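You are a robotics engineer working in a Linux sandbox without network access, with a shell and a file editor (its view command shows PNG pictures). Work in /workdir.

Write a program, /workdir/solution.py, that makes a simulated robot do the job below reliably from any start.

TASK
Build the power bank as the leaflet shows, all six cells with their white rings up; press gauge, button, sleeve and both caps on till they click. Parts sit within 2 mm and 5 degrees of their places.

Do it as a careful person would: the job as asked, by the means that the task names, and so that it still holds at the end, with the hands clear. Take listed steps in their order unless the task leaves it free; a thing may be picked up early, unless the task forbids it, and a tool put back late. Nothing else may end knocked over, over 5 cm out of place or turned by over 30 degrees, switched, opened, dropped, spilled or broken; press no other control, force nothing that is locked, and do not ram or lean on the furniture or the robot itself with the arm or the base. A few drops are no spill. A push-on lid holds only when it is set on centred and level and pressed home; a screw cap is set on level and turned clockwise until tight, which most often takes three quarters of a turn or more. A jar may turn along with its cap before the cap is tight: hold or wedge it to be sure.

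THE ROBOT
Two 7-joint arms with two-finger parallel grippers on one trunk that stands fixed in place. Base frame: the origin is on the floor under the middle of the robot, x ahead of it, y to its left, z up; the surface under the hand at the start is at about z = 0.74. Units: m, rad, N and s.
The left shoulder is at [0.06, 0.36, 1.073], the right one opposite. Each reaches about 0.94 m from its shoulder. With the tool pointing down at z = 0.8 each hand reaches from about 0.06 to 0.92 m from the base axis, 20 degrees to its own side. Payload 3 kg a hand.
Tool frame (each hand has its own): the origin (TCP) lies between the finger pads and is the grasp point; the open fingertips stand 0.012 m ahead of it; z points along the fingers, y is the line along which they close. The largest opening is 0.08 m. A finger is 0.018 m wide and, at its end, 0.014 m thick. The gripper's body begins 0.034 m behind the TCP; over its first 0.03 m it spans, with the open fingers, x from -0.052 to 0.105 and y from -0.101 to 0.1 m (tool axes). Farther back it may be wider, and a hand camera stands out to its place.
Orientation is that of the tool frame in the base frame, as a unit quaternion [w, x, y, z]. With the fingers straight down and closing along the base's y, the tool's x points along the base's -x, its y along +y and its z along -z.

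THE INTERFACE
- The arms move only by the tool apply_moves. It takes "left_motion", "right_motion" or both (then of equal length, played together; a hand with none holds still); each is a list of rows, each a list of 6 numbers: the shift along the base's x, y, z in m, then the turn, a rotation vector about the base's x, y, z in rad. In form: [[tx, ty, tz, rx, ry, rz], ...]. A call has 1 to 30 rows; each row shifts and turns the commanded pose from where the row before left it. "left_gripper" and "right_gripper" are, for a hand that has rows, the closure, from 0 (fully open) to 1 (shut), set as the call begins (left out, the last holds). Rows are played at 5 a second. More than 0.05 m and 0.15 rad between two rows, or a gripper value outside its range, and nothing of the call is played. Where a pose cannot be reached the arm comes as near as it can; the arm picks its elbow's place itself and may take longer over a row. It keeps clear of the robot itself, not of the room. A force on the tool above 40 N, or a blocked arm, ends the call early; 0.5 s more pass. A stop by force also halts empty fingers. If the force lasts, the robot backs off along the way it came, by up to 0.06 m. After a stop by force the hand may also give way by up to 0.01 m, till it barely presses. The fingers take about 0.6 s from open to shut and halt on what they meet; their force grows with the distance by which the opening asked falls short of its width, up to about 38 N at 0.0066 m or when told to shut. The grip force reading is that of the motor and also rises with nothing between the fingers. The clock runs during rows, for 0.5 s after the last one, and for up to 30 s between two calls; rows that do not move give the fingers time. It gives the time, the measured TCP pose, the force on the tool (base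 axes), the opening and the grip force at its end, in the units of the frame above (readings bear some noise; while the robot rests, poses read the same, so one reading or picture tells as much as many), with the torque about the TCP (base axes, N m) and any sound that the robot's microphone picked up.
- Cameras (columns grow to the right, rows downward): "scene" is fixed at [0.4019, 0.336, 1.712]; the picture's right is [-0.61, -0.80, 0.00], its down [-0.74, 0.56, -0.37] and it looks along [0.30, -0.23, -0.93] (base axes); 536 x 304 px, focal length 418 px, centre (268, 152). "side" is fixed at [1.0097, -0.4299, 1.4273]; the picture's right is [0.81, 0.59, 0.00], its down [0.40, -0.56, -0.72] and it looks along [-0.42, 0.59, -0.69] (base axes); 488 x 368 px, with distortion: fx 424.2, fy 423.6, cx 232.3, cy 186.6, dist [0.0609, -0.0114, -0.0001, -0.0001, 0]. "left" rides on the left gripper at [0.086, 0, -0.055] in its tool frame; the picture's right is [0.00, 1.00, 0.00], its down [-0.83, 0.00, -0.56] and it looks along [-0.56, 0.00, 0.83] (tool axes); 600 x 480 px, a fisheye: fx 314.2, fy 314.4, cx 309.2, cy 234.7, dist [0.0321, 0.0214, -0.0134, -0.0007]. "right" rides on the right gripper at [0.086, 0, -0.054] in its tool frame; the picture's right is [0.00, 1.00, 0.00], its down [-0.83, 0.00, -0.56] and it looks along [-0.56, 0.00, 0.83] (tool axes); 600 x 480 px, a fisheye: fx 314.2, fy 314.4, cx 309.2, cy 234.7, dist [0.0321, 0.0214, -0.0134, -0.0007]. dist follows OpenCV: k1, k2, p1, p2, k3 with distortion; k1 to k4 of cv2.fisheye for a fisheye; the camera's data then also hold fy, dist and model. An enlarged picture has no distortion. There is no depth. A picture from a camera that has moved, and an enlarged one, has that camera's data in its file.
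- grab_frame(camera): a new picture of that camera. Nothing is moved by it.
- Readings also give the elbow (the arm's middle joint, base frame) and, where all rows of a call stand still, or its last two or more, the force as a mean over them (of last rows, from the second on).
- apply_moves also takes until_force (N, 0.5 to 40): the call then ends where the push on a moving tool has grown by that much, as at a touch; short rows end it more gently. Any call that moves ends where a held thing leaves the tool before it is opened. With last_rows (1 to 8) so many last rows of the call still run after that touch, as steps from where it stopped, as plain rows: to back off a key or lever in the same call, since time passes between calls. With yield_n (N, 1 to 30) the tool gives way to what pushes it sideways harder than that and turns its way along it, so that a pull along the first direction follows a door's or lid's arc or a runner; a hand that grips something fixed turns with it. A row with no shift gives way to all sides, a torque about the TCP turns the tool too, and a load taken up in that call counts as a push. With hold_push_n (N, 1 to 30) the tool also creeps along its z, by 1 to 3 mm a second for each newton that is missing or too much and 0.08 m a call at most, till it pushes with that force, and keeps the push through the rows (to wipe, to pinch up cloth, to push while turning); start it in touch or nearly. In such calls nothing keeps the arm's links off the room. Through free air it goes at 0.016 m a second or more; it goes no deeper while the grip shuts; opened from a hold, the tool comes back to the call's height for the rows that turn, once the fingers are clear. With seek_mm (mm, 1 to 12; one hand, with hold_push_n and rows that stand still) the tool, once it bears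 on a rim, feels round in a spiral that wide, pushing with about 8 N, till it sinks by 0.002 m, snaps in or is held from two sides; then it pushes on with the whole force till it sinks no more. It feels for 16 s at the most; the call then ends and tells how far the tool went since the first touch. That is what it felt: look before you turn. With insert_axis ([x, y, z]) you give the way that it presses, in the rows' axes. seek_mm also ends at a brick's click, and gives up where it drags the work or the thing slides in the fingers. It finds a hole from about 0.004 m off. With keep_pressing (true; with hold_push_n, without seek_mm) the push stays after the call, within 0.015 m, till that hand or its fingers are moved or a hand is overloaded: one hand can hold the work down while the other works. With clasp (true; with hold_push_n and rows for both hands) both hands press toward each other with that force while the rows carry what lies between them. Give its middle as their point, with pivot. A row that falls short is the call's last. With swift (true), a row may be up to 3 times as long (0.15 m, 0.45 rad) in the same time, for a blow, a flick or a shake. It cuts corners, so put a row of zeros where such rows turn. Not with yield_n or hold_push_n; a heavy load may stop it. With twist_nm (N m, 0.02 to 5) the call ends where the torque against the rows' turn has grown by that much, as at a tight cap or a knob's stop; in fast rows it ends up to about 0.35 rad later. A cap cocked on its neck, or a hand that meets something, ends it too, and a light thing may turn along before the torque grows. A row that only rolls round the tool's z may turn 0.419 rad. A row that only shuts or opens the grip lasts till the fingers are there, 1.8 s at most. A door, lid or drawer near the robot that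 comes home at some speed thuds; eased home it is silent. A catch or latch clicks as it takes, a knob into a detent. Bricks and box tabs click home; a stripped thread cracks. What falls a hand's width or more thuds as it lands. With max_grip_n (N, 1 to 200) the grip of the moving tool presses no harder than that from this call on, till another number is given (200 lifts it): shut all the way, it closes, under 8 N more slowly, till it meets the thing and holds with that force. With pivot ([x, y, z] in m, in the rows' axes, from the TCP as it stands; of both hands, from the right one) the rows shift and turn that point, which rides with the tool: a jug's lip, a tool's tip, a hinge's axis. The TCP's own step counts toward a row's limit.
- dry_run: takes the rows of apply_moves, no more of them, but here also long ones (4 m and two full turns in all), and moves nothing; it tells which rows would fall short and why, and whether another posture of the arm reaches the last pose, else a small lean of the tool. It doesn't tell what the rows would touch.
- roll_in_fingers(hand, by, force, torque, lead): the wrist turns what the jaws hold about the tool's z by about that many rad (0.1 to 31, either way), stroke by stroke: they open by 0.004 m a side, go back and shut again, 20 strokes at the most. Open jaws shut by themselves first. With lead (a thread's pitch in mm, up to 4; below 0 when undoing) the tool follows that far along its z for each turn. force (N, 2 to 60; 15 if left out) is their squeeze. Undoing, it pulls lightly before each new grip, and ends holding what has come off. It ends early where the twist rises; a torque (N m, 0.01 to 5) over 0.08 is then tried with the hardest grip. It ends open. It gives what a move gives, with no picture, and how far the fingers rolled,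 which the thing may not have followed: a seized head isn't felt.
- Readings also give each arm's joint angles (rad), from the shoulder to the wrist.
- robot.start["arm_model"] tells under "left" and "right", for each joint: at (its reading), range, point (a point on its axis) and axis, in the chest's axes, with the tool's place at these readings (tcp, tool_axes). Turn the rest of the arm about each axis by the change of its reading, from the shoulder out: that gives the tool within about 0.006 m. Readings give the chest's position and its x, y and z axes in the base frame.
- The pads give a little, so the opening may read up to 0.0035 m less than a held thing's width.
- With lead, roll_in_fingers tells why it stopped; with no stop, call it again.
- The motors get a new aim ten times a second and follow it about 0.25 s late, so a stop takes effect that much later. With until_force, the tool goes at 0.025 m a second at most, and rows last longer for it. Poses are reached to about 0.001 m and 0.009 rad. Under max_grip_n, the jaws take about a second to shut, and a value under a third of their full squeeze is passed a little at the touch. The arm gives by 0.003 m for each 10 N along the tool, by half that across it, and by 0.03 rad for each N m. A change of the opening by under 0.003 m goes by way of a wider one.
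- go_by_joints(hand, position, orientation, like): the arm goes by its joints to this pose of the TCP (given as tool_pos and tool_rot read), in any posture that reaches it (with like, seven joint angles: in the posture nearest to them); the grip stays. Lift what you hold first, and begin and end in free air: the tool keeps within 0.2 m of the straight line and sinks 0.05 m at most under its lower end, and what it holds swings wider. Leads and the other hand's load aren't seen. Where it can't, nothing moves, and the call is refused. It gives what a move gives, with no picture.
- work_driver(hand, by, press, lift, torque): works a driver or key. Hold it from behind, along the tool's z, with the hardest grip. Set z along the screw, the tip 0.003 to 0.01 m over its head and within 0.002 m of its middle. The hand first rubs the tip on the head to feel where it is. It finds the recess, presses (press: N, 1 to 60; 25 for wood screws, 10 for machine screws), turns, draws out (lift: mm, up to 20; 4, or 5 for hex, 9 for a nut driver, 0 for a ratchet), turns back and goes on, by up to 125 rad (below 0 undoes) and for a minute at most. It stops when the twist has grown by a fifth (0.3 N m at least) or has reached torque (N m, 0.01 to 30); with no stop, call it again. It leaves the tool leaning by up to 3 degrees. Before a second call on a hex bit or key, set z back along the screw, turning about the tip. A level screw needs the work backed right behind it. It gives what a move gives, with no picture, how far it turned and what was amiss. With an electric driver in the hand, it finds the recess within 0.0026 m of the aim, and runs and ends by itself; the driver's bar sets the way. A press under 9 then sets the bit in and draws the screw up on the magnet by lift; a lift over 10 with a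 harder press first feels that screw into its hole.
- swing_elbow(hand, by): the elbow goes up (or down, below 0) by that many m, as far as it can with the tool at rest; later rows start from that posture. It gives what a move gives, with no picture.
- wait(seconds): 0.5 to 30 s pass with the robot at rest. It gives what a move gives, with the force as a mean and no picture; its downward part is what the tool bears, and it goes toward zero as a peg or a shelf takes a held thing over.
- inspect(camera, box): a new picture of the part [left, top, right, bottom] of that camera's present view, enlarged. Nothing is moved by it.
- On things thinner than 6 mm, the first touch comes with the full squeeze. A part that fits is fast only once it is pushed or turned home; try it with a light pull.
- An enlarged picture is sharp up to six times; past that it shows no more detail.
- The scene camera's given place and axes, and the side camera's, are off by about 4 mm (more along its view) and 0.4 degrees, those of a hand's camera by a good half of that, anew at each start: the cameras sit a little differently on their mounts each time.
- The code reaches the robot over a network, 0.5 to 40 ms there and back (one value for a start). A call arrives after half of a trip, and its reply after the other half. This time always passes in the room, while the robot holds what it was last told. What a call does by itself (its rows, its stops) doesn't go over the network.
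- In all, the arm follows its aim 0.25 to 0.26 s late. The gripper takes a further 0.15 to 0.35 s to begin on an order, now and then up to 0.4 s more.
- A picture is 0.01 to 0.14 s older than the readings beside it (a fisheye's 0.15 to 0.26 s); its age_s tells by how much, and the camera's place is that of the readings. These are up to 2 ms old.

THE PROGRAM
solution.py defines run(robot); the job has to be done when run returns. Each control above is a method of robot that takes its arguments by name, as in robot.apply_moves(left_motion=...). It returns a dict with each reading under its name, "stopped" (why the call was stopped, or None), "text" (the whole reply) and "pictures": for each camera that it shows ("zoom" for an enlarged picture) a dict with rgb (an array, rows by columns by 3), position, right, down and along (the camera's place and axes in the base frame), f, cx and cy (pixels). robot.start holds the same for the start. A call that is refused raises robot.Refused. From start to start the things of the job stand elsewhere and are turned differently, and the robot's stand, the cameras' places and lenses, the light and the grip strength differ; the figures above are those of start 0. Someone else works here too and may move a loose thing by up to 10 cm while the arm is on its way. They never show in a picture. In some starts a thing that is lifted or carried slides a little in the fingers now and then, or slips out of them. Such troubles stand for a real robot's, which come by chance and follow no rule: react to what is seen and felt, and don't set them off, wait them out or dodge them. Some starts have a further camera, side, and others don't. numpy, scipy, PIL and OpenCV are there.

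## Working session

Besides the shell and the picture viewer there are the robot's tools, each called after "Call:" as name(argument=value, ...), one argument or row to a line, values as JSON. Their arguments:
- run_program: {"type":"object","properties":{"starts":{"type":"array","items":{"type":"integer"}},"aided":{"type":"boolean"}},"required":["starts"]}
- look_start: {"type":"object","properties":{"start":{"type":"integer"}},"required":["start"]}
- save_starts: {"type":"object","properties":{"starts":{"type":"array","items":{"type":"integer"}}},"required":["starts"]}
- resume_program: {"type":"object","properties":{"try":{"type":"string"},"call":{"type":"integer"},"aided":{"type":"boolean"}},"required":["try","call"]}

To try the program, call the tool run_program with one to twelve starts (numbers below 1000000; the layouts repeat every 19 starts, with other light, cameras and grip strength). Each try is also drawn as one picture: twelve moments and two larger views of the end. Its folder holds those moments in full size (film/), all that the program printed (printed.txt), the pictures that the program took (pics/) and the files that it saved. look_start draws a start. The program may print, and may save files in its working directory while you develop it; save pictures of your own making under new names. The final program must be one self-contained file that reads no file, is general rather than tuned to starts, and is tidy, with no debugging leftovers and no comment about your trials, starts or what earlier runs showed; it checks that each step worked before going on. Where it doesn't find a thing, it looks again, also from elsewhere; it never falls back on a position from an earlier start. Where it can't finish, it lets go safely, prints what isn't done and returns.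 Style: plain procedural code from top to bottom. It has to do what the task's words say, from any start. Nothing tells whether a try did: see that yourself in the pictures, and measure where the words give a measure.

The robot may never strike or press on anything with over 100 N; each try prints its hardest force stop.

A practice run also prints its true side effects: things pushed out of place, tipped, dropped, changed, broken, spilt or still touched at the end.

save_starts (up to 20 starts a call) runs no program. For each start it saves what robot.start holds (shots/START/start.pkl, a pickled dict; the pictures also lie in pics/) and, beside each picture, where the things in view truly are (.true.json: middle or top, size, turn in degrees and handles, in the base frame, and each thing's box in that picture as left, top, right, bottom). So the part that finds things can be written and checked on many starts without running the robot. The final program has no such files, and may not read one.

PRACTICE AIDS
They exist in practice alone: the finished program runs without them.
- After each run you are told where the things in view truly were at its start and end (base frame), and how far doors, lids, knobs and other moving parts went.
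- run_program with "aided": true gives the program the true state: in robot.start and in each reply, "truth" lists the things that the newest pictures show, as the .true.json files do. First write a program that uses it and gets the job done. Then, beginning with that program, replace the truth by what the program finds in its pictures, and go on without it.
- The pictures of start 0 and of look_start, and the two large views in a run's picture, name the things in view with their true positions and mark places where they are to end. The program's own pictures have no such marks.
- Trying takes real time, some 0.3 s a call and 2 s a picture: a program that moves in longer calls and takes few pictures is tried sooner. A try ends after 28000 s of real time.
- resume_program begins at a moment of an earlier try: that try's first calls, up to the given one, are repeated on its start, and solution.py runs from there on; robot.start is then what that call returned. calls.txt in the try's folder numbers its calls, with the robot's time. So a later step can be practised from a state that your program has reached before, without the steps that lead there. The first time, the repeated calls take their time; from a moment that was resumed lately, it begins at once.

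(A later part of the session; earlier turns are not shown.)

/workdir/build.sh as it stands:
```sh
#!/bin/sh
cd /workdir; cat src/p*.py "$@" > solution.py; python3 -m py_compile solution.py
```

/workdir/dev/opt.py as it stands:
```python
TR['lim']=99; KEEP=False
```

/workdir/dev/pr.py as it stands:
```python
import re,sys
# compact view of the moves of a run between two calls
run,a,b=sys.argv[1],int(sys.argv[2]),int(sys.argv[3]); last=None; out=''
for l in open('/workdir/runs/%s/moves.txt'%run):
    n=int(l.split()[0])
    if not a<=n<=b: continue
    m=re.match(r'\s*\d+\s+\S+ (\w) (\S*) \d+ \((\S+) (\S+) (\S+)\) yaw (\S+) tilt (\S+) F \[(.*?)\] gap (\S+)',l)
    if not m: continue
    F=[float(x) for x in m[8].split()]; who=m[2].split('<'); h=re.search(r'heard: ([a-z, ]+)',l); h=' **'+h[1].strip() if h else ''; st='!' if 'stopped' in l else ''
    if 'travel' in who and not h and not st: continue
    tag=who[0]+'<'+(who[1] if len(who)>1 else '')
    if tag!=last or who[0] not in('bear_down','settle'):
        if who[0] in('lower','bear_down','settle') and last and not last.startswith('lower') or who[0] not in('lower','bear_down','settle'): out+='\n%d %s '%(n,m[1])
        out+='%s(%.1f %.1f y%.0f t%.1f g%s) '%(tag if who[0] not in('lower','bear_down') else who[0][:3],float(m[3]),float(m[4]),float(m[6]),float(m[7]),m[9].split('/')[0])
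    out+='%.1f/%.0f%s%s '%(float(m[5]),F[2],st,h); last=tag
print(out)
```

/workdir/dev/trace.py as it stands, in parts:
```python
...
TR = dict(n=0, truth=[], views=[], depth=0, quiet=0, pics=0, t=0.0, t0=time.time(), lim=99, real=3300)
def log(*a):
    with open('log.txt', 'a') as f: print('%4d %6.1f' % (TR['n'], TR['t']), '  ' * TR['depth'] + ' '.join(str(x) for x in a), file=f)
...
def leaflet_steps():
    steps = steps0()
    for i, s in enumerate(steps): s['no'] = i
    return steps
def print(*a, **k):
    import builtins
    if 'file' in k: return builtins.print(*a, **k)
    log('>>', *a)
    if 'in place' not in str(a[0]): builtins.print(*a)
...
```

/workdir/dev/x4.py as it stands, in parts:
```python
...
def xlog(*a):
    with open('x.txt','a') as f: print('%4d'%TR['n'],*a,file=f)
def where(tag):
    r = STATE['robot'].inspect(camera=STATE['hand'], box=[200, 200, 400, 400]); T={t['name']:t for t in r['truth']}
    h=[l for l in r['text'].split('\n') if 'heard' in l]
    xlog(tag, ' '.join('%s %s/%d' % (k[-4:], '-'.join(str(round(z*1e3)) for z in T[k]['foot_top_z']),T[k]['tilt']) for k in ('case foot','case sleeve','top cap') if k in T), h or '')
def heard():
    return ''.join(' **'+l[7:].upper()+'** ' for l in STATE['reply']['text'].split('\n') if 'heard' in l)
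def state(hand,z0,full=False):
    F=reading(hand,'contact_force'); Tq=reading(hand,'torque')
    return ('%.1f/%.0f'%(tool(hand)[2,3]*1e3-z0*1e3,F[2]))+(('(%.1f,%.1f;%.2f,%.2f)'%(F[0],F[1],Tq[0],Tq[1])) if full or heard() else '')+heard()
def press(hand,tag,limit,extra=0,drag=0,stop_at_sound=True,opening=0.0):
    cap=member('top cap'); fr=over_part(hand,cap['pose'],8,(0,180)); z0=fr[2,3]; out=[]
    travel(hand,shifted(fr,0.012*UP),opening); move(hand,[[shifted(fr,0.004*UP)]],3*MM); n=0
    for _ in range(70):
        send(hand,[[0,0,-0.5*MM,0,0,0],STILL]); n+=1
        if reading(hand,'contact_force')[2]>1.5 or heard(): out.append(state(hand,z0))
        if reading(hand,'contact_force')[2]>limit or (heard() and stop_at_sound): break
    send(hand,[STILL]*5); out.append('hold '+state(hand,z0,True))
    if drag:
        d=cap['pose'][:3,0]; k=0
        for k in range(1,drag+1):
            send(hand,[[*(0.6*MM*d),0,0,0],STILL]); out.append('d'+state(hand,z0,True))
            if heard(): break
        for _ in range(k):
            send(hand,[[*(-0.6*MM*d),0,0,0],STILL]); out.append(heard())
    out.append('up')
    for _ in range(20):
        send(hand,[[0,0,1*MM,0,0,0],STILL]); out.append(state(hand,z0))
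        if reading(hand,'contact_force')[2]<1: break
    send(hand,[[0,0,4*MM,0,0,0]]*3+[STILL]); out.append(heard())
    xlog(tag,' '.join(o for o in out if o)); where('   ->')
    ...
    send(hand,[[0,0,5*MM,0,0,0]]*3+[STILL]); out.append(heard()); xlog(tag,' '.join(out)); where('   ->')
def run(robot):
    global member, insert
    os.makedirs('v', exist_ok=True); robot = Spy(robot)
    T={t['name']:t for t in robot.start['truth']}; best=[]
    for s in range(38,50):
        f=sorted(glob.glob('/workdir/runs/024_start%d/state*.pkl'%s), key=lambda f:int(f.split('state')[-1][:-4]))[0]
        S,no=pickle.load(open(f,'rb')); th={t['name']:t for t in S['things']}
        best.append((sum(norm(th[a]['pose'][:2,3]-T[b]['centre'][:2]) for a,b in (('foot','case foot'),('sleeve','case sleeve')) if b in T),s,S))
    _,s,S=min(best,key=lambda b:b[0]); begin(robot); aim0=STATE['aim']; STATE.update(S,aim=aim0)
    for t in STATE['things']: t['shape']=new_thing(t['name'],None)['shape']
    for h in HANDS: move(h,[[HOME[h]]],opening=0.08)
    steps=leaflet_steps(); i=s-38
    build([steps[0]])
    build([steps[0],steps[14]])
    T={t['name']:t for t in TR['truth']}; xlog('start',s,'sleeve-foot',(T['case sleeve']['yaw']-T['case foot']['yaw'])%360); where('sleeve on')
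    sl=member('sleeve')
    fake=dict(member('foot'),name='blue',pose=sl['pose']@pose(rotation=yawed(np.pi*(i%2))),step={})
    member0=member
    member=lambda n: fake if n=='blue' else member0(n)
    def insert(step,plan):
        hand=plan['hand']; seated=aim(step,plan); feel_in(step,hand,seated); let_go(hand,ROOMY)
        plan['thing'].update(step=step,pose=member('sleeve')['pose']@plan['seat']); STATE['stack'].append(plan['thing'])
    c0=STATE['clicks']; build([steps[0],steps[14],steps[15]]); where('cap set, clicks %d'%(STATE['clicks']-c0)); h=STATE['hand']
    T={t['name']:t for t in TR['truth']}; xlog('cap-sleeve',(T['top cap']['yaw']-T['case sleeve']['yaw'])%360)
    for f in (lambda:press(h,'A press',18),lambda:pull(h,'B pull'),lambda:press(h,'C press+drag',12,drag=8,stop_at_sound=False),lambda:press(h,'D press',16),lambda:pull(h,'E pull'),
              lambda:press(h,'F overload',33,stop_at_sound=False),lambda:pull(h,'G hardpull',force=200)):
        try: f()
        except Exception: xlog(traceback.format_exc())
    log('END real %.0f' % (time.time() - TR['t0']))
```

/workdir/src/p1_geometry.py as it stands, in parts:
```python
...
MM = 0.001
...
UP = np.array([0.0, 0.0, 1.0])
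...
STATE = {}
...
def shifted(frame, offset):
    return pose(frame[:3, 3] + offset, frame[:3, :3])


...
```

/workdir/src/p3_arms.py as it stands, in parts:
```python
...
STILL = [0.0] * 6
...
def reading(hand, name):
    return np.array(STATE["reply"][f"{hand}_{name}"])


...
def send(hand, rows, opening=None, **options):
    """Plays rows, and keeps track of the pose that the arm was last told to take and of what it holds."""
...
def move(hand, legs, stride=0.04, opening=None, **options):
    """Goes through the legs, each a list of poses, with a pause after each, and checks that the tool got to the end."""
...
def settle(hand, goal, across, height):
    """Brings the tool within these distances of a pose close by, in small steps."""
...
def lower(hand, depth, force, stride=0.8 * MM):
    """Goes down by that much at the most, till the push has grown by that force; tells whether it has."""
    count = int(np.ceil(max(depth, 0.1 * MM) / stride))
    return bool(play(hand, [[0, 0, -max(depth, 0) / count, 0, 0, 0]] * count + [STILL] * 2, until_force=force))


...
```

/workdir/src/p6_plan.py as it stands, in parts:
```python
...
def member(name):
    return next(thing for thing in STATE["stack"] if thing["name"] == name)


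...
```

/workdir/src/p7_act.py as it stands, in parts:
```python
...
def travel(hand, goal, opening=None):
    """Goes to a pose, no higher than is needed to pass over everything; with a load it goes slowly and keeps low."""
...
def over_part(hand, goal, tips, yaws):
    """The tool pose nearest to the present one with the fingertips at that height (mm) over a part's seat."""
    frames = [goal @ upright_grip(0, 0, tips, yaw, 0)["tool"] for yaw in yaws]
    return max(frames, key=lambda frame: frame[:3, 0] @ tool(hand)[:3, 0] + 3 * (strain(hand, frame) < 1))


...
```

```bash
cd /workdir; for s in 38 40 41 42 43; do cat runs/025_start$s/x.txt | python3 -c "
import sys,re
for l in sys.stdin:
    l=l.rstrip()
    toks=l.split(' '); out=[]; run=[]
    for t in toks+['']:
        if re.fullmatch(r'-?\d+\.\d/-?\d+',t): run.append(t)
        else:
            out+= run if len(run)<6 else run[:2]+['..']+run[-3:]; run=[]; out.append(t)
    print(re.sub(' +',' ',' '.join(out)))
"; echo; done
```

```text
 90 start 38 sleeve-foot 180.0 
 91 sleeve on foot 745-755/0 eeve 749-829/0 cap 739-757/7 
 141 cap set, clicks 1 foot 745-755/0 eeve 749-829/0 cap 827-834/0 
 141 cap-sleeve 0.0 
 170 A press 1.2/2 1.2/2 .. 0.9/8 0.9/7 0.8/9 0.7/10(-3.4,-1.1;-0.03,0.03) **POP** hold 0.7/10(0.1,0.2;0.01,-0.01) up 0.7/9 0.8/8 .. 1.1/3 1.2/1 2.5/1 
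 171 -> foot 745-755/0 eeve 749-829/0 cap 827-834/0 
 177 B pull lifted foot 745-755/0 eeve 754-834/0 cap 831-839/0 
 180 B pull grip 7 0.6/2(-0.9,0.7;-0.02,0.03) lift 5.5/-1 down 4.9/-1 open 5.4/0 
 181 -> foot 745-755/0 eeve 750-831/0 cap 828-835/0 
 227 C press+drag 2.3/2 2.2/3 .. 0.8/10 0.7/11 0.7/15 hold 0.7/11(-0.4,-0.3;-0.01,0.03) d0.7/10(-0.2,-1.7;-0.06,0.04) d0.7/11(0.6,-0.8;-0.02,0.07) d0.6/11(0.7,-2.3;-0.05,-0.01) d0.6/12(-2.5,-2.2;-0.07,0.04) d0.6/11(-1.2,-2.1;-0.05,0.02) d0.7/11(-2.5,-3.1;-0.02,0.08) d0.8/12(-2.1,-4.2;-0.05,0.05) d0.8/14(-2.4,-3.3;-0.03,0.07) up 0.8/9 0.9/8 .. 1.2/4 1.2/3 1.4/1 
 228 -> foot 745-755/0 eeve 749-829/0 cap 827-834/0 
 268 D press 0.9/2 0.9/3 .. 0.5/15 0.5/16 0.4/18 hold 0.4/18(0.5,-0.5;-0.03,0.06) up 0.5/16 0.6/14 .. 1.4/3 1.3/3 1.9/-0 
 269 -> foot 745-755/0 eeve 749-829/0 cap 827-834/0 
 278 E pull lifted foot 749-760/1 eeve 753-835/1 cap 831-839/1 
 281 E pull grip 6 0.8/3(0.2,0.8;-0.05,0.03) **SNAP** lift 5.1/-1 down 0.8/-0 open 0.9/-1 
 282 -> foot 745-755/0 eeve 749-829/0 cap 827-834/0 
 372 F overload 1.2/2 1.2/3 .. 1.0/6 1.1/7 1.0/7 0.9/8(-1.7,-1.1;-0.02,0.08) **POP** 0.8/9 0.8/9 .. 0.6/24 0.6/24 0.6/24 hold 0.6/24(-0.6,0.8;-0.05,0.20) up 0.6/21 0.6/19 .. 1.3/3 1.4/2 1.3/-0 
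 373 -> foot 745-755/0 eeve 749-829/0 cap 827-834/0 
 379 G hardpull lifted foot 748-760/2 eeve 752-834/2 cap 830-839/2 
 382 G hardpull grip 22 1.3/2(1.0,2.0;0.08,-0.02) **SNAP** lift 4.9/-1 down 1.4/-0 open 1.4/1 
 383 -> foot 745-755/0 eeve 749-829/0 cap 827-834/0 

 60 start 40 sleeve-foot 0.0 
 61 sleeve on foot 745-755/0 eeve 749-829/0 cap 740-747/0 
 84 cap set, clicks 1 foot 745-755/0 eeve 749-829/0 cap 827-834/0 
 84 cap-sleeve 180.0 
 109 A press 1.2/2 1.1/3 .. 1.0/6 0.9/7 1.0/8 0.8/10(-2.3,-1.3;-0.04,0.05) **POP** hold 0.6/9(-2.0,-0.7;-0.03,0.02) up 0.7/8 0.8/5 1.1/3 1.0/3 1.1/0 
 110 -> foot 745-755/0 eeve 749-829/0 cap 827-834/0 
 118 B pull lifted foot 751-761/0 eeve 755-835/0 cap 832-840/0 
 121 B pull grip 7 -0.0/0(-0.1,0.6;0.01,-0.04) **SNAP** lift 5.6/-2 down 0.2/-0 open -0.9/-1 
 122 -> foot 745-755/0 eeve 749-829/0 cap 827-834/0 
 170 C press+drag 1.2/2 1.2/3 .. 1.2/5 1.1/5 1.1/7 0.9/8(-1.2,-0.7;-0.02,0.03) **POP** 0.9/8 0.8/10 .. 0.7/12 0.5/11 0.5/12 hold 0.5/12(0.1,-0.4;0.00,0.00) d0.5/11(-0.9,0.0;0.02,0.03) d0.5/12(-0.4,0.0;0.02,-0.02) d0.4/13(0.7,-0.6;-0.02,0.03) d0.5/13(3.3,-1.0;-0.04,0.03) d0.7/12(4.2,0.1;-0.02,-0.01) d0.6/12(1.2,0.3;-0.03,-0.05) d1.0/10(3.2,-1.5;0.01,-0.05) d1.0/11(3.8,-1.4;-0.05,-0.08) up 0.6/12 0.7/10 .. 1.1/4 1.1/3 1.0/1 
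 171 -> foot 745-755/0 eeve 749-829/0 cap 827-834/0 
 208 D press 1.1/2 0.9/2 .. 0.5/13 0.4/15 0.3/17 hold 0.3/16(-0.3,-0.7;0.01,0.00) up 0.4/15 0.5/14 .. 1.0/3 1.0/2 1.2/0 
 209 -> foot 745-755/0 eeve 749-829/0 cap 827-834/0 
 217 E pull lifted foot 745-755/0 eeve 756-836/0 cap 833-841/0 
 220 E pull grip 6 0.1/0(0.7,-0.1;0.00,0.02) lift 6.7/-1 down 1.1/1 open 1.1/0 
 221 -> foot 745-755/0 eeve 750-831/0 cap 828-835/0 
 294 F overload 2.2/2 1.8/4 .. -0.1/31 -0.2/33 -0.2/33 hold -0.2/33(-1.6,0.3;-0.01,0.03) up -0.1/32 -0.3/32 .. 0.9/6 1.0/4 1.1/3 
 295 -> foot 745-755/0 eeve 749-829/0 cap 827-834/0 
 301 G hardpull lifted foot 750-761/1 eeve 754-835/1 cap 832-840/1 
 304 G hardpull grip 23 0.4/2(0.1,0.2;0.05,0.09) **SNAP** lift 5.9/-2 down 0.4/-2 open 0.4/0 
 305 -> foot 745-755/0 eeve 749-829/0 cap 827-834/0 

 64 start 41 sleeve-foot 180.0 
 65 sleeve on foot 745-755/0 eeve 749-829/0 cap 745-752/0 
 90 cap set, clicks 0 foot 745-755/0 eeve 749-829/0 cap 827-834/0 
 90 cap-sleeve 180.0 
 127 A press 1.2/2 1.1/3 .. 0.4/11 0.4/12 0.4/11 -0.4/11(-0.2,0.3;-0.01,0.06) **SNAP, POP** hold -0.4/12(-0.4,-1.5;-0.01,0.00) up -0.4/11 -0.3/9 .. -0.3/4 -0.3/3 -0.0/1 
 128 -> foot 745-755/0 eeve 749-829/0 cap 825-833/0 
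 139 B pull lifted foot 745-755/0 eeve 755-836/1 cap 832-840/1 
 142 B pull grip 7 0.5/0(-0.2,-0.4;-0.01,0.00) lift 6.6/-1 down 4.9/-1 open 4.9/0 
 143 -> foot 745-755/0 eeve 750-831/0 cap 827-834/0 
 199 C press+drag 0.9/3 0.8/2 .. -0.4/12 -0.5/12 -0.5/13 hold -0.5/13(-0.8,0.8;-0.01,0.02) d-0.5/13(-0.7,-0.2;-0.04,0.03) d-0.5/14(0.7,0.4;-0.01,0.01) d-0.4/12(1.5,0.6;0.04,0.01) d-0.4/13(1.6,1.4;0.01,0.00) d-0.7/12(2.3,2.7;0.02,0.00) d-0.7/12(0.5,2.8;0.01,-0.01) d-0.5/12(-0.2,2.7;0.05,0.01) d-0.0/12(2.9,3.2;0.02,-0.01) up -0.5/13 -0.4/11 .. -0.3/4 -0.2/1 0.9/-0 
 200 -> foot 745-755/0 eeve 749-829/0 cap 825-833/0 
 245 D press 0.2/2 0.1/2 .. -0.8/14 -0.8/16 -0.9/16 hold -0.7/17(-1.1,0.8;-0.01,0.06) up -0.6/15 -0.5/14 .. 0.2/2 -0.0/2 1.0/0 
 246 -> foot 745-755/0 eeve 749-829/0 cap 825-833/0 
 255 E pull lifted foot 745-755/0 eeve 755-835/0 cap 831-839/0 
 258 E pull grip 8 0.1/1(0.0,-0.5;0.02,-0.05) lift 5.8/-2 down 1.3/1 open 1.3/-1 
 259 -> foot 745-755/0 eeve 750-831/0 cap 827-834/0 
 339 F overload 0.9/2 0.8/3 .. -1.6/33 -1.6/33 -1.6/34 hold -1.6/33(-0.8,0.1;-0.01,0.07) up -1.6/33 -1.5/31 .. -0.5/10 -0.4/8 -0.4/9 
 340 -> foot 745-755/0 eeve 749-829/0 cap 825-833/0 
 347 G hardpull lifted foot 751-761/0 eeve 755-836/0 cap 832-839/0 
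 350 G hardpull grip 25 -0.2/-0(-0.1,0.9;0.03,-0.07) **SNAP** lift 6.3/-1 down -0.1/-1 open -0.2/-0 
 351 -> foot 745-755/0 eeve 749-829/0 cap 826-833/0 

 139 start 42 sleeve-foot 180.0 
 140 sleeve on foot 745-755/0 eeve 749-829/0 cap 740-754/6 
 198 cap set, clicks 0 foot 745-755/0 eeve 749-829/0 cap 827-834/0 
 198 cap-sleeve 180.0 
 232 A press 1.1/3 1.1/3 .. 0.5/9 0.4/10 0.3/10 -0.6/10(-2.3,1.2;0.02,0.03) **SNAP, POP** hold -0.6/10(-0.6,0.7;0.02,0.08) up -0.6/8 -0.5/7 .. 0.0/2 0.1/2 0.7/0 
 233 -> foot 745-755/0 eeve 749-829/0 cap 825-833/0 
 241 B pull lifted foot 751-762/1 eeve 755-836/1 cap 831-840/1 
 244 B pull grip 8 0.0/1(0.1,0.8;0.01,-0.01) **SNAP** lift 5.7/-1 down 0.0/-1 open 0.0/-0 
 245 -> foot 745-755/0 eeve 749-829/0 cap 826-833/0 
 298 C press+drag 0.1/2 0.1/2 .. -0.1/6 -0.2/7 -0.2/9 -0.1/8(-1.2,-0.7;-0.04,-0.01) **POP** -0.2/9 -0.3/10 .. -0.3/12 -0.3/12 -0.7/14 hold -0.7/13(0.2,-1.3;-0.07,0.00) d-0.7/12(1.4,0.3;-0.01,0.05) d-0.7/12(-1.2,2.0;-0.03,0.03) d-0.6/12(1.5,0.8;0.01,-0.03) d-0.7/13(1.5,1.2;0.06,0.01) d-0.5/13(1.4,1.2;0.03,0.00) d-0.4/12(1.5,2.0;0.02,-0.02) d-0.3/12(2.4,2.9;-0.01,-0.04) d-0.2/11(2.6,2.2;0.05,-0.03) up -0.3/10 -0.3/8 .. -0.2/5 -0.2/1 -0.1/1 
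 299 -> foot 745-755/0 eeve 749-829/0 cap 825-833/0 
 344 D press 0.0/3 -0.1/4 .. -0.7/12 -0.8/14 -0.9/17 hold -0.9/15(-0.9,-1.3;-0.01,0.05) up -0.6/17 -0.5/12 .. 0.1/3 0.0/3 0.8/0 
 345 -> foot 745-755/0 eeve 749-829/0 cap 825-833/0 
 353 E pull lifted foot 751-761/1 eeve 755-836/1 cap 831-839/1 
 356 E pull grip 5 0.0/0(0.3,-0.9;-0.02,0.04) **SNAP** lift 5.5/-2 down -0.1/-1 open 0.0/-1 
 357 -> foot 745-755/0 eeve 749-829/0 cap 826-833/0 
 438 F overload 0.0/2 0.0/2 .. -0.7/11 -0.7/13 -0.7/12 -0.8/14(0.0,-0.9;-0.01,0.01) **POP** -0.8/14 -0.8/15 .. -1.3/32 -1.4/32 -1.4/33 hold -1.4/32(0.3,-2.2;-0.06,0.09) up -1.4/32 -1.4/31 .. -0.4/11 -0.3/8 -0.2/6 
 439 -> foot 745-755/0 eeve 749-829/0 cap 825-833/0 
 449 G hardpull lifted foot 745-755/0 eeve 749-829/0 cap 830-839/2 
 452 G hardpull grip 36 0.5/1(0.7,0.1;-0.06,0.02) **SNAP, POP** lift 5.2/0 down 4.6/0 open 4.6/-0 
 453 -> foot 745-755/0 eeve 749-829/0 cap 825-837/5 

 82 start 43 sleeve-foot 0.0 
 83 sleeve on foot 740-750/0 eeve 744-824/0 cap 745-752/0 
 111 cap set, clicks 1 foot 740-750/0 eeve 744-824/0 cap 822-829/0 
 111 cap-sleeve 180.0 
 137 A press 1.2/2 1.1/4 .. 1.0/5 1.0/6 1.0/7 0.8/7(-1.2,-0.6;-0.04,0.02) **POP** hold 0.8/7(-0.2,0.2;0.00,-0.02) up 0.8/7 0.9/5 .. 1.1/3 1.2/1 2.3/-1 
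 138 -> foot 740-750/0 eeve 744-824/0 cap 822-829/0 
 147 B pull lifted foot 740-750/0 eeve 749-830/0 cap 827-834/0 
 150 B pull grip 8 -0.0/-1(0.4,-0.1;-0.04,0.03) lift 5.3/-1 down 1.3/0 open 1.3/-0 
 151 -> foot 740-750/0 eeve 745-826/0 cap 823-830/0 
 203 C press+drag 2.1/2 2.0/2 .. 0.6/12 0.6/11 0.6/15 hold 0.6/11(0.8,-1.1;-0.01,0.01) d0.6/12(-1.3,0.6;0.02,0.02) d0.6/13(0.1,0.1;0.02,0.02) d0.6/13(0.6,1.4;0.03,0.01) d0.6/13(1.3,1.6;0.01,-0.01) d0.6/13(1.4,1.0;0.06,0.00) d0.7/13(1.0,2.7;0.03,-0.03) d0.8/13(1.8,1.7;0.02,-0.04) d0.6/10(0.8,3.4;0.03,-0.01) up 0.6/12 0.7/10 .. 1.0/3 1.1/1 2.3/-1 
 204 -> foot 740-750/0 eeve 744-824/0 cap 822-829/0 
 246 D press 1.0/2 0.9/4 .. 0.5/13 0.3/14 0.3/16 hold 0.3/17(-0.1,-1.2;-0.07,0.01) up 0.4/14 0.4/14 .. 1.1/3 1.2/3 1.2/0 
 247 -> foot 740-750/0 eeve 744-824/0 cap 822-829/0 
 252 E pull lifted foot 740-750/0 eeve 750-831/1 cap 827-835/1 
 255 E pull grip 8 0.2/1(-0.3,0.2;-0.01,0.01) lift 5.9/-1 down 1.2/2 open 1.2/1 
 256 -> foot 740-750/0 eeve 745-826/0 cap 823-830/0 
 335 F overload 2.0/3 1.9/2 .. -0.4/33 -0.4/33 -0.4/34 hold -0.3/35(0.1,0.1;-0.08,0.03) up -0.3/33 -0.2/31 .. 0.8/10 0.9/8 0.9/7 
 336 -> foot 740-750/0 eeve 745-826/0 cap 823-830/0 
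 346 G hardpull lifted foot 740-750/0 eeve 751-833/1 cap 829-837/1 
 349 G hardpull grip 42 -0.0/-0(1.0,-0.9;0.00,0.03) **POP** lift 6.2/-1 down -0.3/1 open -0.9/-0 
 350 -> foot 740-750/0 eeve 745-826/0 cap 823-830/0 
```

```bash
cd /workdir; for s in 45 46 47 48 49; do cat runs/025_start$s/x.txt | python3 -c "
import sys,re
for l in sys.stdin:
    l=l.rstrip()
    l=re.sub(r' d-?\d\.\d/\d+\(\S+\)(?! \*)','',l); l=l.replace('foot ','').replace('eeve ','').replace('/0 ',' ')
    toks=l.split(' '); out=[]; run=[]
    for t in toks+['']:
        if re.fullmatch(r'-?\d+\.\d(/-?\d+)?',t): run.append(t)
        else:
            out+= run if len(run)<4 else run[:1]+['..']+run[-1:]; run=[]; out.append(t)
    print(re.sub(' +',' ',' '.join(out)))
"; echo; done; for s in 38 40 41 42 43 45 46 47 48 49; do n=$(grep "cap set" runs/025_start$s/x.txt | awk '{print $1}'); echo "== $s"; python3 dev/pr.py 025_start$s $((n-9)) $n | tr '\n' ' '; echo; done
```

```text
 60 start 45 sleeve-180.0 
 61 slon 745-755 749-829 cap 740-754/4 
 115 cap set, clicks 0 745-755 749-829 cap 827-834/0 
 115 cap-sl180.0 
 148 A press 1.2/3 .. 0.5/10 -0.4/11(0.6,2.0;0.02,0.01) **SNAP** hold -0.4/11(-0.6,0.1;0.02,0.02) up -0.4/10 .. 0.0/0 
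 149 -> 745-755 749-829 cap 826-833/0 
 158 B pull lifted 750-760 754-835 cap 831-838/0 
 161 B pull grip 8 0.5/3(0.6,0.1;0.01,0.08) lift 5.5/-2 down 0.5/1 open 0.6/0 
 162 -> 745-755 749-829 cap 826-833/0 
 216 C press+drag 0.0/3 .. -0.2/8 -0.5/8(-1.9,1.1;0.03,0.00) **POP** -0.6/10 .. -0.8/14 hold -0.7/13(-1.5,1.5;0.03,0.04) up -0.7/12 .. -0.1/0 
 217 -> 745-755 749-829 cap 825-833/0 
 261 D press -0.1/2 .. -1.1/17 hold -1.1/17(0.2,-0.1;0.01,-0.01) up -1.0/15 .. 1.1/-0 
 262 -> 745-755 749-829 cap 825-833/0 
 267 E pull lifted 750-761/1 754-836/1 cap 830-839/1 
 270 E pull grip 8 1.1/3(1.4,0.4;0.00,0.00) **SNAP** lift 6.2/-2 down 1.0/-0 open 1.1/0 
 271 -> 745-755 749-829 cap 826-833/0 
 347 F overload 0.1/2 .. -0.7/22 -1.1/22(-2.1,0.4;0.02,0.05) **POP** -1.2/23 .. -1.5/33 hold -1.5/32(-1.9,0.1;0.08,0.03) up -1.4/30 .. 0.1/2 
 348 -> 745-755 749-829 cap 825-833/0 
 354 G hardpull lifted 745-755 749-829 cap 831-840/1 
 357 G hardpull grip 26 0.6/3(0.4,-0.3;0.04,0.08) **SNAP, POP** lift 6.7 down 4.7/1 open 4.7/0 
 358 -> 745-755 749-829 cap 827-834/0 

 99 start 46 sleeve-180.0 
 100 slon 745-755 749-829 cap 745-752/0 
 153 cap set, clicks 1 745-755 749-829 cap 827-834/0 
 153 cap-sl0.0 
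 199 A press 1.4/2 .. 0.6/19 hold 0.5/20(0.8,-0.6;0.02,0.00) up 0.6/17 0.6/18 0.8/14 0.7/12(0.3,-0.9;0.05,0.04) **POP** 0.8/11 .. 1.3/0 
 200 -> 745-755 749-829 cap 827-834/0 
 208 B pull lifted 751-761 755-836 cap 833-840/0 
 211 B pull grip 7 0.1/0(0.9,-0.4;-0.03,-0.01) **SNAP** lift 6.1/-2 down 0.1/-2 open 0.1/-0 
 212 -> 745-755 749-829 cap 827-834/0 
 250 C press+drag 1.1/2 .. 0.8/12 hold 0.8/12(-1.1,-0.1;0.01,0.00) d0.6/12(0.8,0.2;-0.01,-0.02) **POP** up 0.7/11 .. 2.3/1 
 251 -> 745-755 749-829 cap 827-834/0 
 289 D press 1.2/2 .. 0.3/17 hold 0.3/16(-0.9,0.4;0.05,-0.01) up 0.3/14 .. 1.5/-0 
 290 -> 745-755 749-829 cap 827-834/0 
 297 E pull lifted 745-755 755-836 cap 833-840/0 
 300 E pull grip 6 0.4/0(-0.3,-0.2;0.01,0.00) lift 6.4/-2 down 1.6 open 1.7/0 
 301 -> 745-755 750-831 cap 828-835/0 
 376 F overload 2.3/2 .. -0.5/34 hold -0.5/34(-0.8,-0.4;0.10,0.05) up -0.4/33 .. 1.2/4 
 377 -> 745-755 749-829 cap 827-834/0 
 384 G hardpull lifted 745-755 755-836 cap 832-840/0 
 387 G hardpull grip 37 0.5/0(-0.6,-1.4;-0.02,0.01) lift 6.5/-1 down 1.8 open 1.7/-0 
 388 -> 745-755 750-831 cap 828-835/0 

 86 start 47 sleeve-180.0 
 87 slon 740-750 744-824 cap 745-752/0 
 117 cap set, clicks 0 740-750 744-824 cap 822-829/0 
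 117 cap-sl0.0 
 149 A press 1.2/2 .. 0.6/10 -0.4/9(-2.1,-0.7;0.00,0.02) **SNAP, POP** hold -0.4/10(-0.6,-0.4;-0.03,0.02) up -0.3/9 .. 0.7/-0 
 150 -> 740-750 744-824 cap 820-828/0 
 156 B pull lifted 746-756 750-831 cap 826-834/0 
 159 B pull grip 8 -0.5/1(0.2,-0.7;-0.03,0.03) **SNAP** lift 5.2/-2 down -0.4/-1 open -0.4/-0 
 160 -> 740-750 744-824 cap 821-828/0 
 208 C press+drag 0.1/2 .. -0.6/13 hold -0.6/13(0.0,0.4;-0.02,0.04) d-0.6/14(1.1,0.8;0.03,-0.01) **POP** up -0.5/12 .. 0.2/0 
 209 -> 740-750 744-824 cap 820-828/0 
 252 D press 0.1/2 .. -0.6/16 hold -0.5/15(-1.3,0.8;0.03,0.04) up -0.5/13 .. 1.0/0 
 253 -> 740-750 744-824 cap 820-828/0 
 259 E pull lifted 745-755/1 749-830/1 cap 825-833/1 
 262 E pull grip 8 0.5/1(-0.4,-1.1;-0.02,0.03) **SNAP** lift 5.3/-1 down 0.7/-0 open 0.8/-1 
 263 -> 740-750 744-824 cap 821-828/0 
 346 F overload 0.1/2 .. -0.4/15 -0.6/16(-0.5,0.7;-0.03,0.03) **POP** -0.6/17 .. -1.3/33 hold -1.3/34(0.3,-0.2;-0.02,0.09) up -1.3/34 .. -0.2/6 
 347 -> 740-750 744-824 cap 820-828/0 
 356 G hardpull lifted 740-750 745-831/5 cap 825-835/2 
 359 G hardpull grip 20 0.5/0(-0.1,-0.2;0.00,0.00) **POP** lift 5.1/-1 down 3.1/-0 open 3.2/-1 
 360 -> 740-750 745-826 cap 823-830/0 

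 55 start 48 sleeve-180.0 
 56 slon 745-755 749-829 cap 740-753/4 
 110 cap set, clicks 0 745-755 749-829 cap 827-834/0 
 110 cap-sl0.0 
 139 A press 1.1/2 .. 0.6/11 -0.4/10(0.3,0.6;0.02,0.03) **SNAP** hold -0.4/10(-0.4,-0.7;0.00,0.04) up -0.3/9 .. 0.2/1 
 140 -> 745-755 749-829 cap 826-833/0 
 146 B pull lifted 751-761 755-836 cap 832-839/0 
 149 B pull grip 9 -0.3/0(-1.1,-1.0;-0.04,0.00) lift 6.0/-2 down -0.4/-0 open -0.4/-0 
 150 -> 745-755 749-829 cap 826-833/0 
 192 C press+drag -0.0/2 .. -0.5/13 hold -0.5/12(-0.1,1.1;0.03,0.00) d-0.7/12(-1.0,-1.0;-0.01,0.03) **POP** up -0.6/12 .. -0.1/1 
 193 -> 745-755 749-829 cap 825-833/0 
 234 D press 0.3/2 .. -0.6/16 hold -0.6/16(0.3,0.6;0.02,0.04) up -0.6/13 .. -0.1/-0 
 235 -> 745-755 749-829 cap 825-833/0 
 249 E pull lifted 745-755 749-829 cap 831-838/0 
 252 E pull grip 9 0.1/3(0.7,-0.6;-0.03,0.02) **SNAP, POP** lift 5.2/-1 down 2.6/1 open 2.6/0 
 253 -> 745-755 749-829 cap 827-834/0 
 334 F overload 1.2/2 .. 0.6/11 -0.2/9(-0.8,2.0;0.02,0.05) **SNAP** -0.2/9 .. -0.3/12 -0.8/12(-0.7,-0.1;-0.01,0.04) **POP** -0.8/13 .. -1.4/33 hold -1.4/34(0.0,0.0;0.01,0.06) up -1.4/34 .. -0.2/6 
 335 -> 745-755 749-829 cap 825-833/0 
 341 G hardpull lifted 745-755 755-836 cap 832-839/0 
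 344 G hardpull grip 44 0.2/0(-0.5,-0.4;0.01,0.00) lift 6.5/-2 down 1.3 open 1.3/-1 
 345 -> 745-755 750-831 cap 827-834/0 

 89 start 49 sleeve-180.0 
 90 slon 740-750 744-824 cap 745-752/0 
 123 cap set, clicks 0 740-750 744-824 cap 822-829/0 
 123 cap-sl0.0 
 155 A press 1.3/2 .. 0.3/10 -0.4/11(-1.7,0.8;0.01,0.01) **SNAP** hold -0.4/11(0.4,1.0;0.02,0.05) up -0.3/10 .. 0.0/0 
 156 -> 740-750 744-824 cap 821-828/0 
 177 B pull lifted 744-754 748-829 cap 825-832/0 
 180 B pull grip 11 0.6/-0(-0.6,-0.6;0.03,-0.01) lift 4.8/-1 down 0.7 open 0.7/-1 
 181 -> 740-750 744-824 cap 821-828/0 
 232 C press+drag 0.0/3 .. -0.5/10 -0.5/9(-3.2,0.1;-0.01,0.02) **POP** -0.6/12 hold -0.6/10(-1.0,0.7;-0.01,0.00) up -0.5/10 .. 0.9/1 
 233 -> 740-750 744-824 cap 820-828/0 
 273 D press -0.3/2 .. -0.7/16 hold -0.7/17(-1.0,-0.2;-0.02,0.00) up -0.6/15 .. 0.0/0 
 274 -> 740-750 744-824 cap 820-828/0 
 286 E pull lifted 740-750 751-833/2 cap 827-837/2 
 289 E pull grip 8 -0.4/0(0.6,-0.3;0.01,-0.01) lift 6.4/-2 down 0.0 open 0.0/-1 
 290 -> 740-750 745-826 cap 822-829/0 
 364 F overload 0.7/2 .. -1.6/34 hold -1.6/34(-2.4,1.5;0.00,0.04) up -1.6/34 .. 0.2/3 
 365 -> 740-750 744-824 cap 820-828/0 
 372 G hardpull lifted 740-750 746-831/5 cap 825-835/2 
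 375 G hardpull grip 39 0.6/-0(0.3,-0.2;-0.05,0.02) **POP** lift 5.2/-1 down 3.4 open 3.6/0 
 376 -> 740-750 745-826 cap 823-830/0 

== 38
 135 r move<aim(668.3 -88.5 y150 t0.5 g51.8) 858.2/0  137 r feel_in<insert(668.2 -88.4 y150 t0.5 g51.8) 854.2/0  138 r low(668.7 -88.0 y150 t0.5 g51.8) 842.2/1!  139 r let_go<insert(668.7 -88.0 y150 t0.5 g63.8) 842.2/0 **snap  140 r move<let_go(668.3 -87.9 y150 t0.5 g63.8) 855.8/-0  
== 40
 78 r move<aim(635.6 -97.2 y-15 t0.7 g72.4) 858.6/-0  80 r feel_in<insert(635.5 -97.0 y-15 t0.7 g72.4) 853.4/-0  81 r low(635.2 -97.1 y-15 t0.7 g72.4) 842.4/2  82 r let_go<insert(634.9 -97.1 y-15 t0.6 g80.0) 841.5/0 **snap  83 r move<let_go(635.2 -96.1 y-15 t0.6 g80.0) 855.7/-0  
== 41
 84 r move<aim(730.0 -47.8 y150 t0.2 g51.6) 858.3/0  86 r feel_in<insert(730.2 -47.7 y150 t0.2 g51.6) 853.6/-0  87 r low(731.1 -48.3 y150 t0.2 g51.6) 842.0/2!  88 r let_go<insert(731.1 -48.3 y150 t0.2 g63.8) 842.0/-0  89 r move<let_go(730.9 -48.3 y150 t0.2 g63.8) 857.0/-0  
== 42
bea(730.2 -56.7 y-45 t1.7 g51.5) 842.5/3 842.4/3 842.4/4 842.3/5 842.1/5 842.1/5  195 r let_go<insert(730.1 -56.9 y-45 t1.5 g65.0) 842.5/0  196 r move<let_go(730.3 -54.7 y-45 t1.5 g65.0) 854.1/0  197 r move<let_go(729.9 -56.2 y-45 t1.5 g65.0) 857.7/1  
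== 43
 102 r move<aim(617.5 158.7 y-30 t0.2 g51.5) 854.7/-0  104 r feel_in<insert(618.7 159.3 y-30 t0.2 g51.5) 849.5/-0  105 r low(618.6 159.2 y-30 t0.2 g51.5) 837.8/1! bea(618.6 159.3 y-30 t0.2 g51.5) 837.8/2 837.8/2 837.7/4  109 r let_go<insert(618.6 159.3 y-30 t0.2 g64.8) 837.8/0 **snap  110 r move<let_go(618.8 159.3 y-30 t0.2 g64.8) 849.7/1  
== 45
 108 l move<aim(620.6 -91.1 y-90 t2.5 g51.6) 859.1/0  110 l feel_in<insert(619.7 -89.9 y-90 t2.5 g51.6) 853.6/0  111 l low(620.8 -90.1 y-90 t2.2 g51.6) 842.7/2 bea(621.0 -90.3 y-90 t2.2 g51.6) 842.6/4  113 l let_go<insert(620.9 -90.2 y-90 t2.3 g64.0) 842.8/-1  114 l move<let_go(620.7 -90.2 y-90 t2.3 g64.0) 855.0/-0  
== 46
 147 l move<aim(612.4 -104.1 y-90 t0.3 g51.6) 858.8/0  149 l feel_in<insert(613.3 -103.6 y-90 t0.3 g51.6) 853.8/-0  150 l low(613.2 -103.5 y-90 t0.2 g51.6) 842.4/3  151 l let_go<insert(613.2 -103.2 y-90 t0.2 g64.8) 840.1/0 **snap  152 l move<let_go(613.3 -101.7 y-90 t0.2 g64.8) 855.2/0  
== 47
 108 l feel_in<insert(784.2 166.7 y-44 t0.3 g51.9) 847.9/-0  109 l low(784.3 166.5 y-44 t0.1 g51.9) 836.9/-0! bea(784.4 166.5 y-44 t0.2 g51.9) 836.8/1 836.9/3 836.8/2 836.8/4 836.7/6  115 l let_go<insert(784.4 166.6 y-44 t0.1 g63.7) 836.9/-0  116 l move<let_go(784.4 166.7 y-44 t0.1 g63.7) 850.5/0  
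== 48
 101 l feel_in<insert(693.8 -39.4 y-30 t0.6 g51.8) 852.7/-1  102 l low(693.5 -39.8 y-30 t0.6 g51.8) 842.4/0! bea(693.5 -39.8 y-30 t0.6 g51.8) 842.4/-0 842.3/4 842.3/3 842.3/3 842.2/5  108 l let_go<insert(693.5 -39.8 y-30 t0.6 g64.6) 842.4/-0  109 l move<let_go(693.5 -39.9 y-30 t0.6 g64.6) 854.4/-0  
== 49
low(692.9 145.1 y-30 t0.3 g51.6) 836.9/0! bea(692.9 145.1 y-30 t0.3 g51.6) 836.9/1 836.9/2 836.8/3 836.6/5 836.6/5 836.7/7  121 l let_go<insert(692.9 145.2 y-30 t0.2 g64.6) 836.8/0  122 l move<let_go(693.0 145.9 y-30 t0.2 g64.6) 849.9/0  
```

```bash
cd /workdir; python3 - <<'E'
s=open('/workdir/dev/x4.py').read()
a=s.index("def press(hand"); b=s.index("def run(robot)")
new='''def press(hand,tag,limit,opening=0.0):
    cap=member('top cap'); fr=over_part(hand,cap['pose'],8,(90,270)); z0=fr[2,3]; out=[]
    travel(hand,shifted(fr,0.012*UP),opening); lower(hand,0.014,2,0.8*MM); out.append(state(hand,z0))
    for _ in range(40):
        if reading(hand,'contact_force')[2]>limit or heard(): break
        send(hand,[[0,0,-0.8*MM,0,0,0],STILL])
    out.append(state(hand,z0))
    send(hand,[[0,0,4*MM,0,0,0]]*5+[STILL]); out.append('up'+heard())
    xlog(tag,' '.join(o for o in out if o),'=>',STATE['clicks'])
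def regrip(hand,tag,force,lift,tips):
    sl=member('sleeve'); fr=over_part(hand,sl['pose'],tips,(90,270)); z0=fr[2,3]; out=[]
    travel(hand,shifted(fr,(0.096-tips*MM)*UP),0.064); move(hand,[[fr]],8*MM,until_force=4); settle(hand,fr,.6*MM,1*MM)
    c=STATE['clicks']
    send(hand,[STILL]*7,opening=0,max_grip_n=force); out.append('grip %.0f '%reading(hand,'finger_force')+state(hand,z0,True))
    if lift and STATE['clicks']==c: send(hand,[[0,0,lift/3,0,0,0]]*3+[STILL]*2); out.append('lift '+state(hand,z0))
    for _ in range(16):
        if reading(hand,'contact_force')[2]>9 or STATE['clicks']!=c or heard(): break
        send(hand,[[0,0,-0.7*MM,0,0,0],STILL])
    out.append('push '+state(hand,z0))
    send(hand,[STILL]*5,opening=0.064,max_grip_n=200); out.append('open '+heard())
    send(hand,[[0,0,12*MM,0,0,0]]*4+[STILL]); out.append(heard()); xlog(tag,' '.join(out),'=>',STATE['clicks'])
'''
s=s[:a]+new+s[b:]
a=s.index("    for f in (lambda:press(h,'A")
s=s[:a]+'''    V=[(12,0,55),(200,0,55),(12,0,66),(200,0,66)]; k=i
    try:
        if STATE['clicks']<2: press(h,'first',20)
        for cycle in range(5):
            if TR['n']>330: break
            if STATE['clicks']==2: press(h,'overload',30)
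            if STATE['clicks']==2: continue
            v=V[k%4]; k+=1
            for attempt in range(3):
                regrip(h,'  regrip %s'%(v,),v[0],3*MM*(attempt>0),v[2])
                if STATE['clicks']==2: break
                press(h,'  cap',15)
                if STATE['clicks']==2: break
            where('  end')
    except Exception: xlog(traceback.format_exc())
    log('END real %.0f' % (time.time() - TR['t0']))
'''
s=s.replace("steps=leaflet_steps(); i=s-38","steps=leaflet_steps(); i=s-38; steps[15]['rest']=3.2*MM")
open('/workdir/dev/x5.py','w').write(s)
E
./build.sh dev/hooks.py dev/trace.py dev/opt.py dev/x5.py
```

```text
(no output)
```

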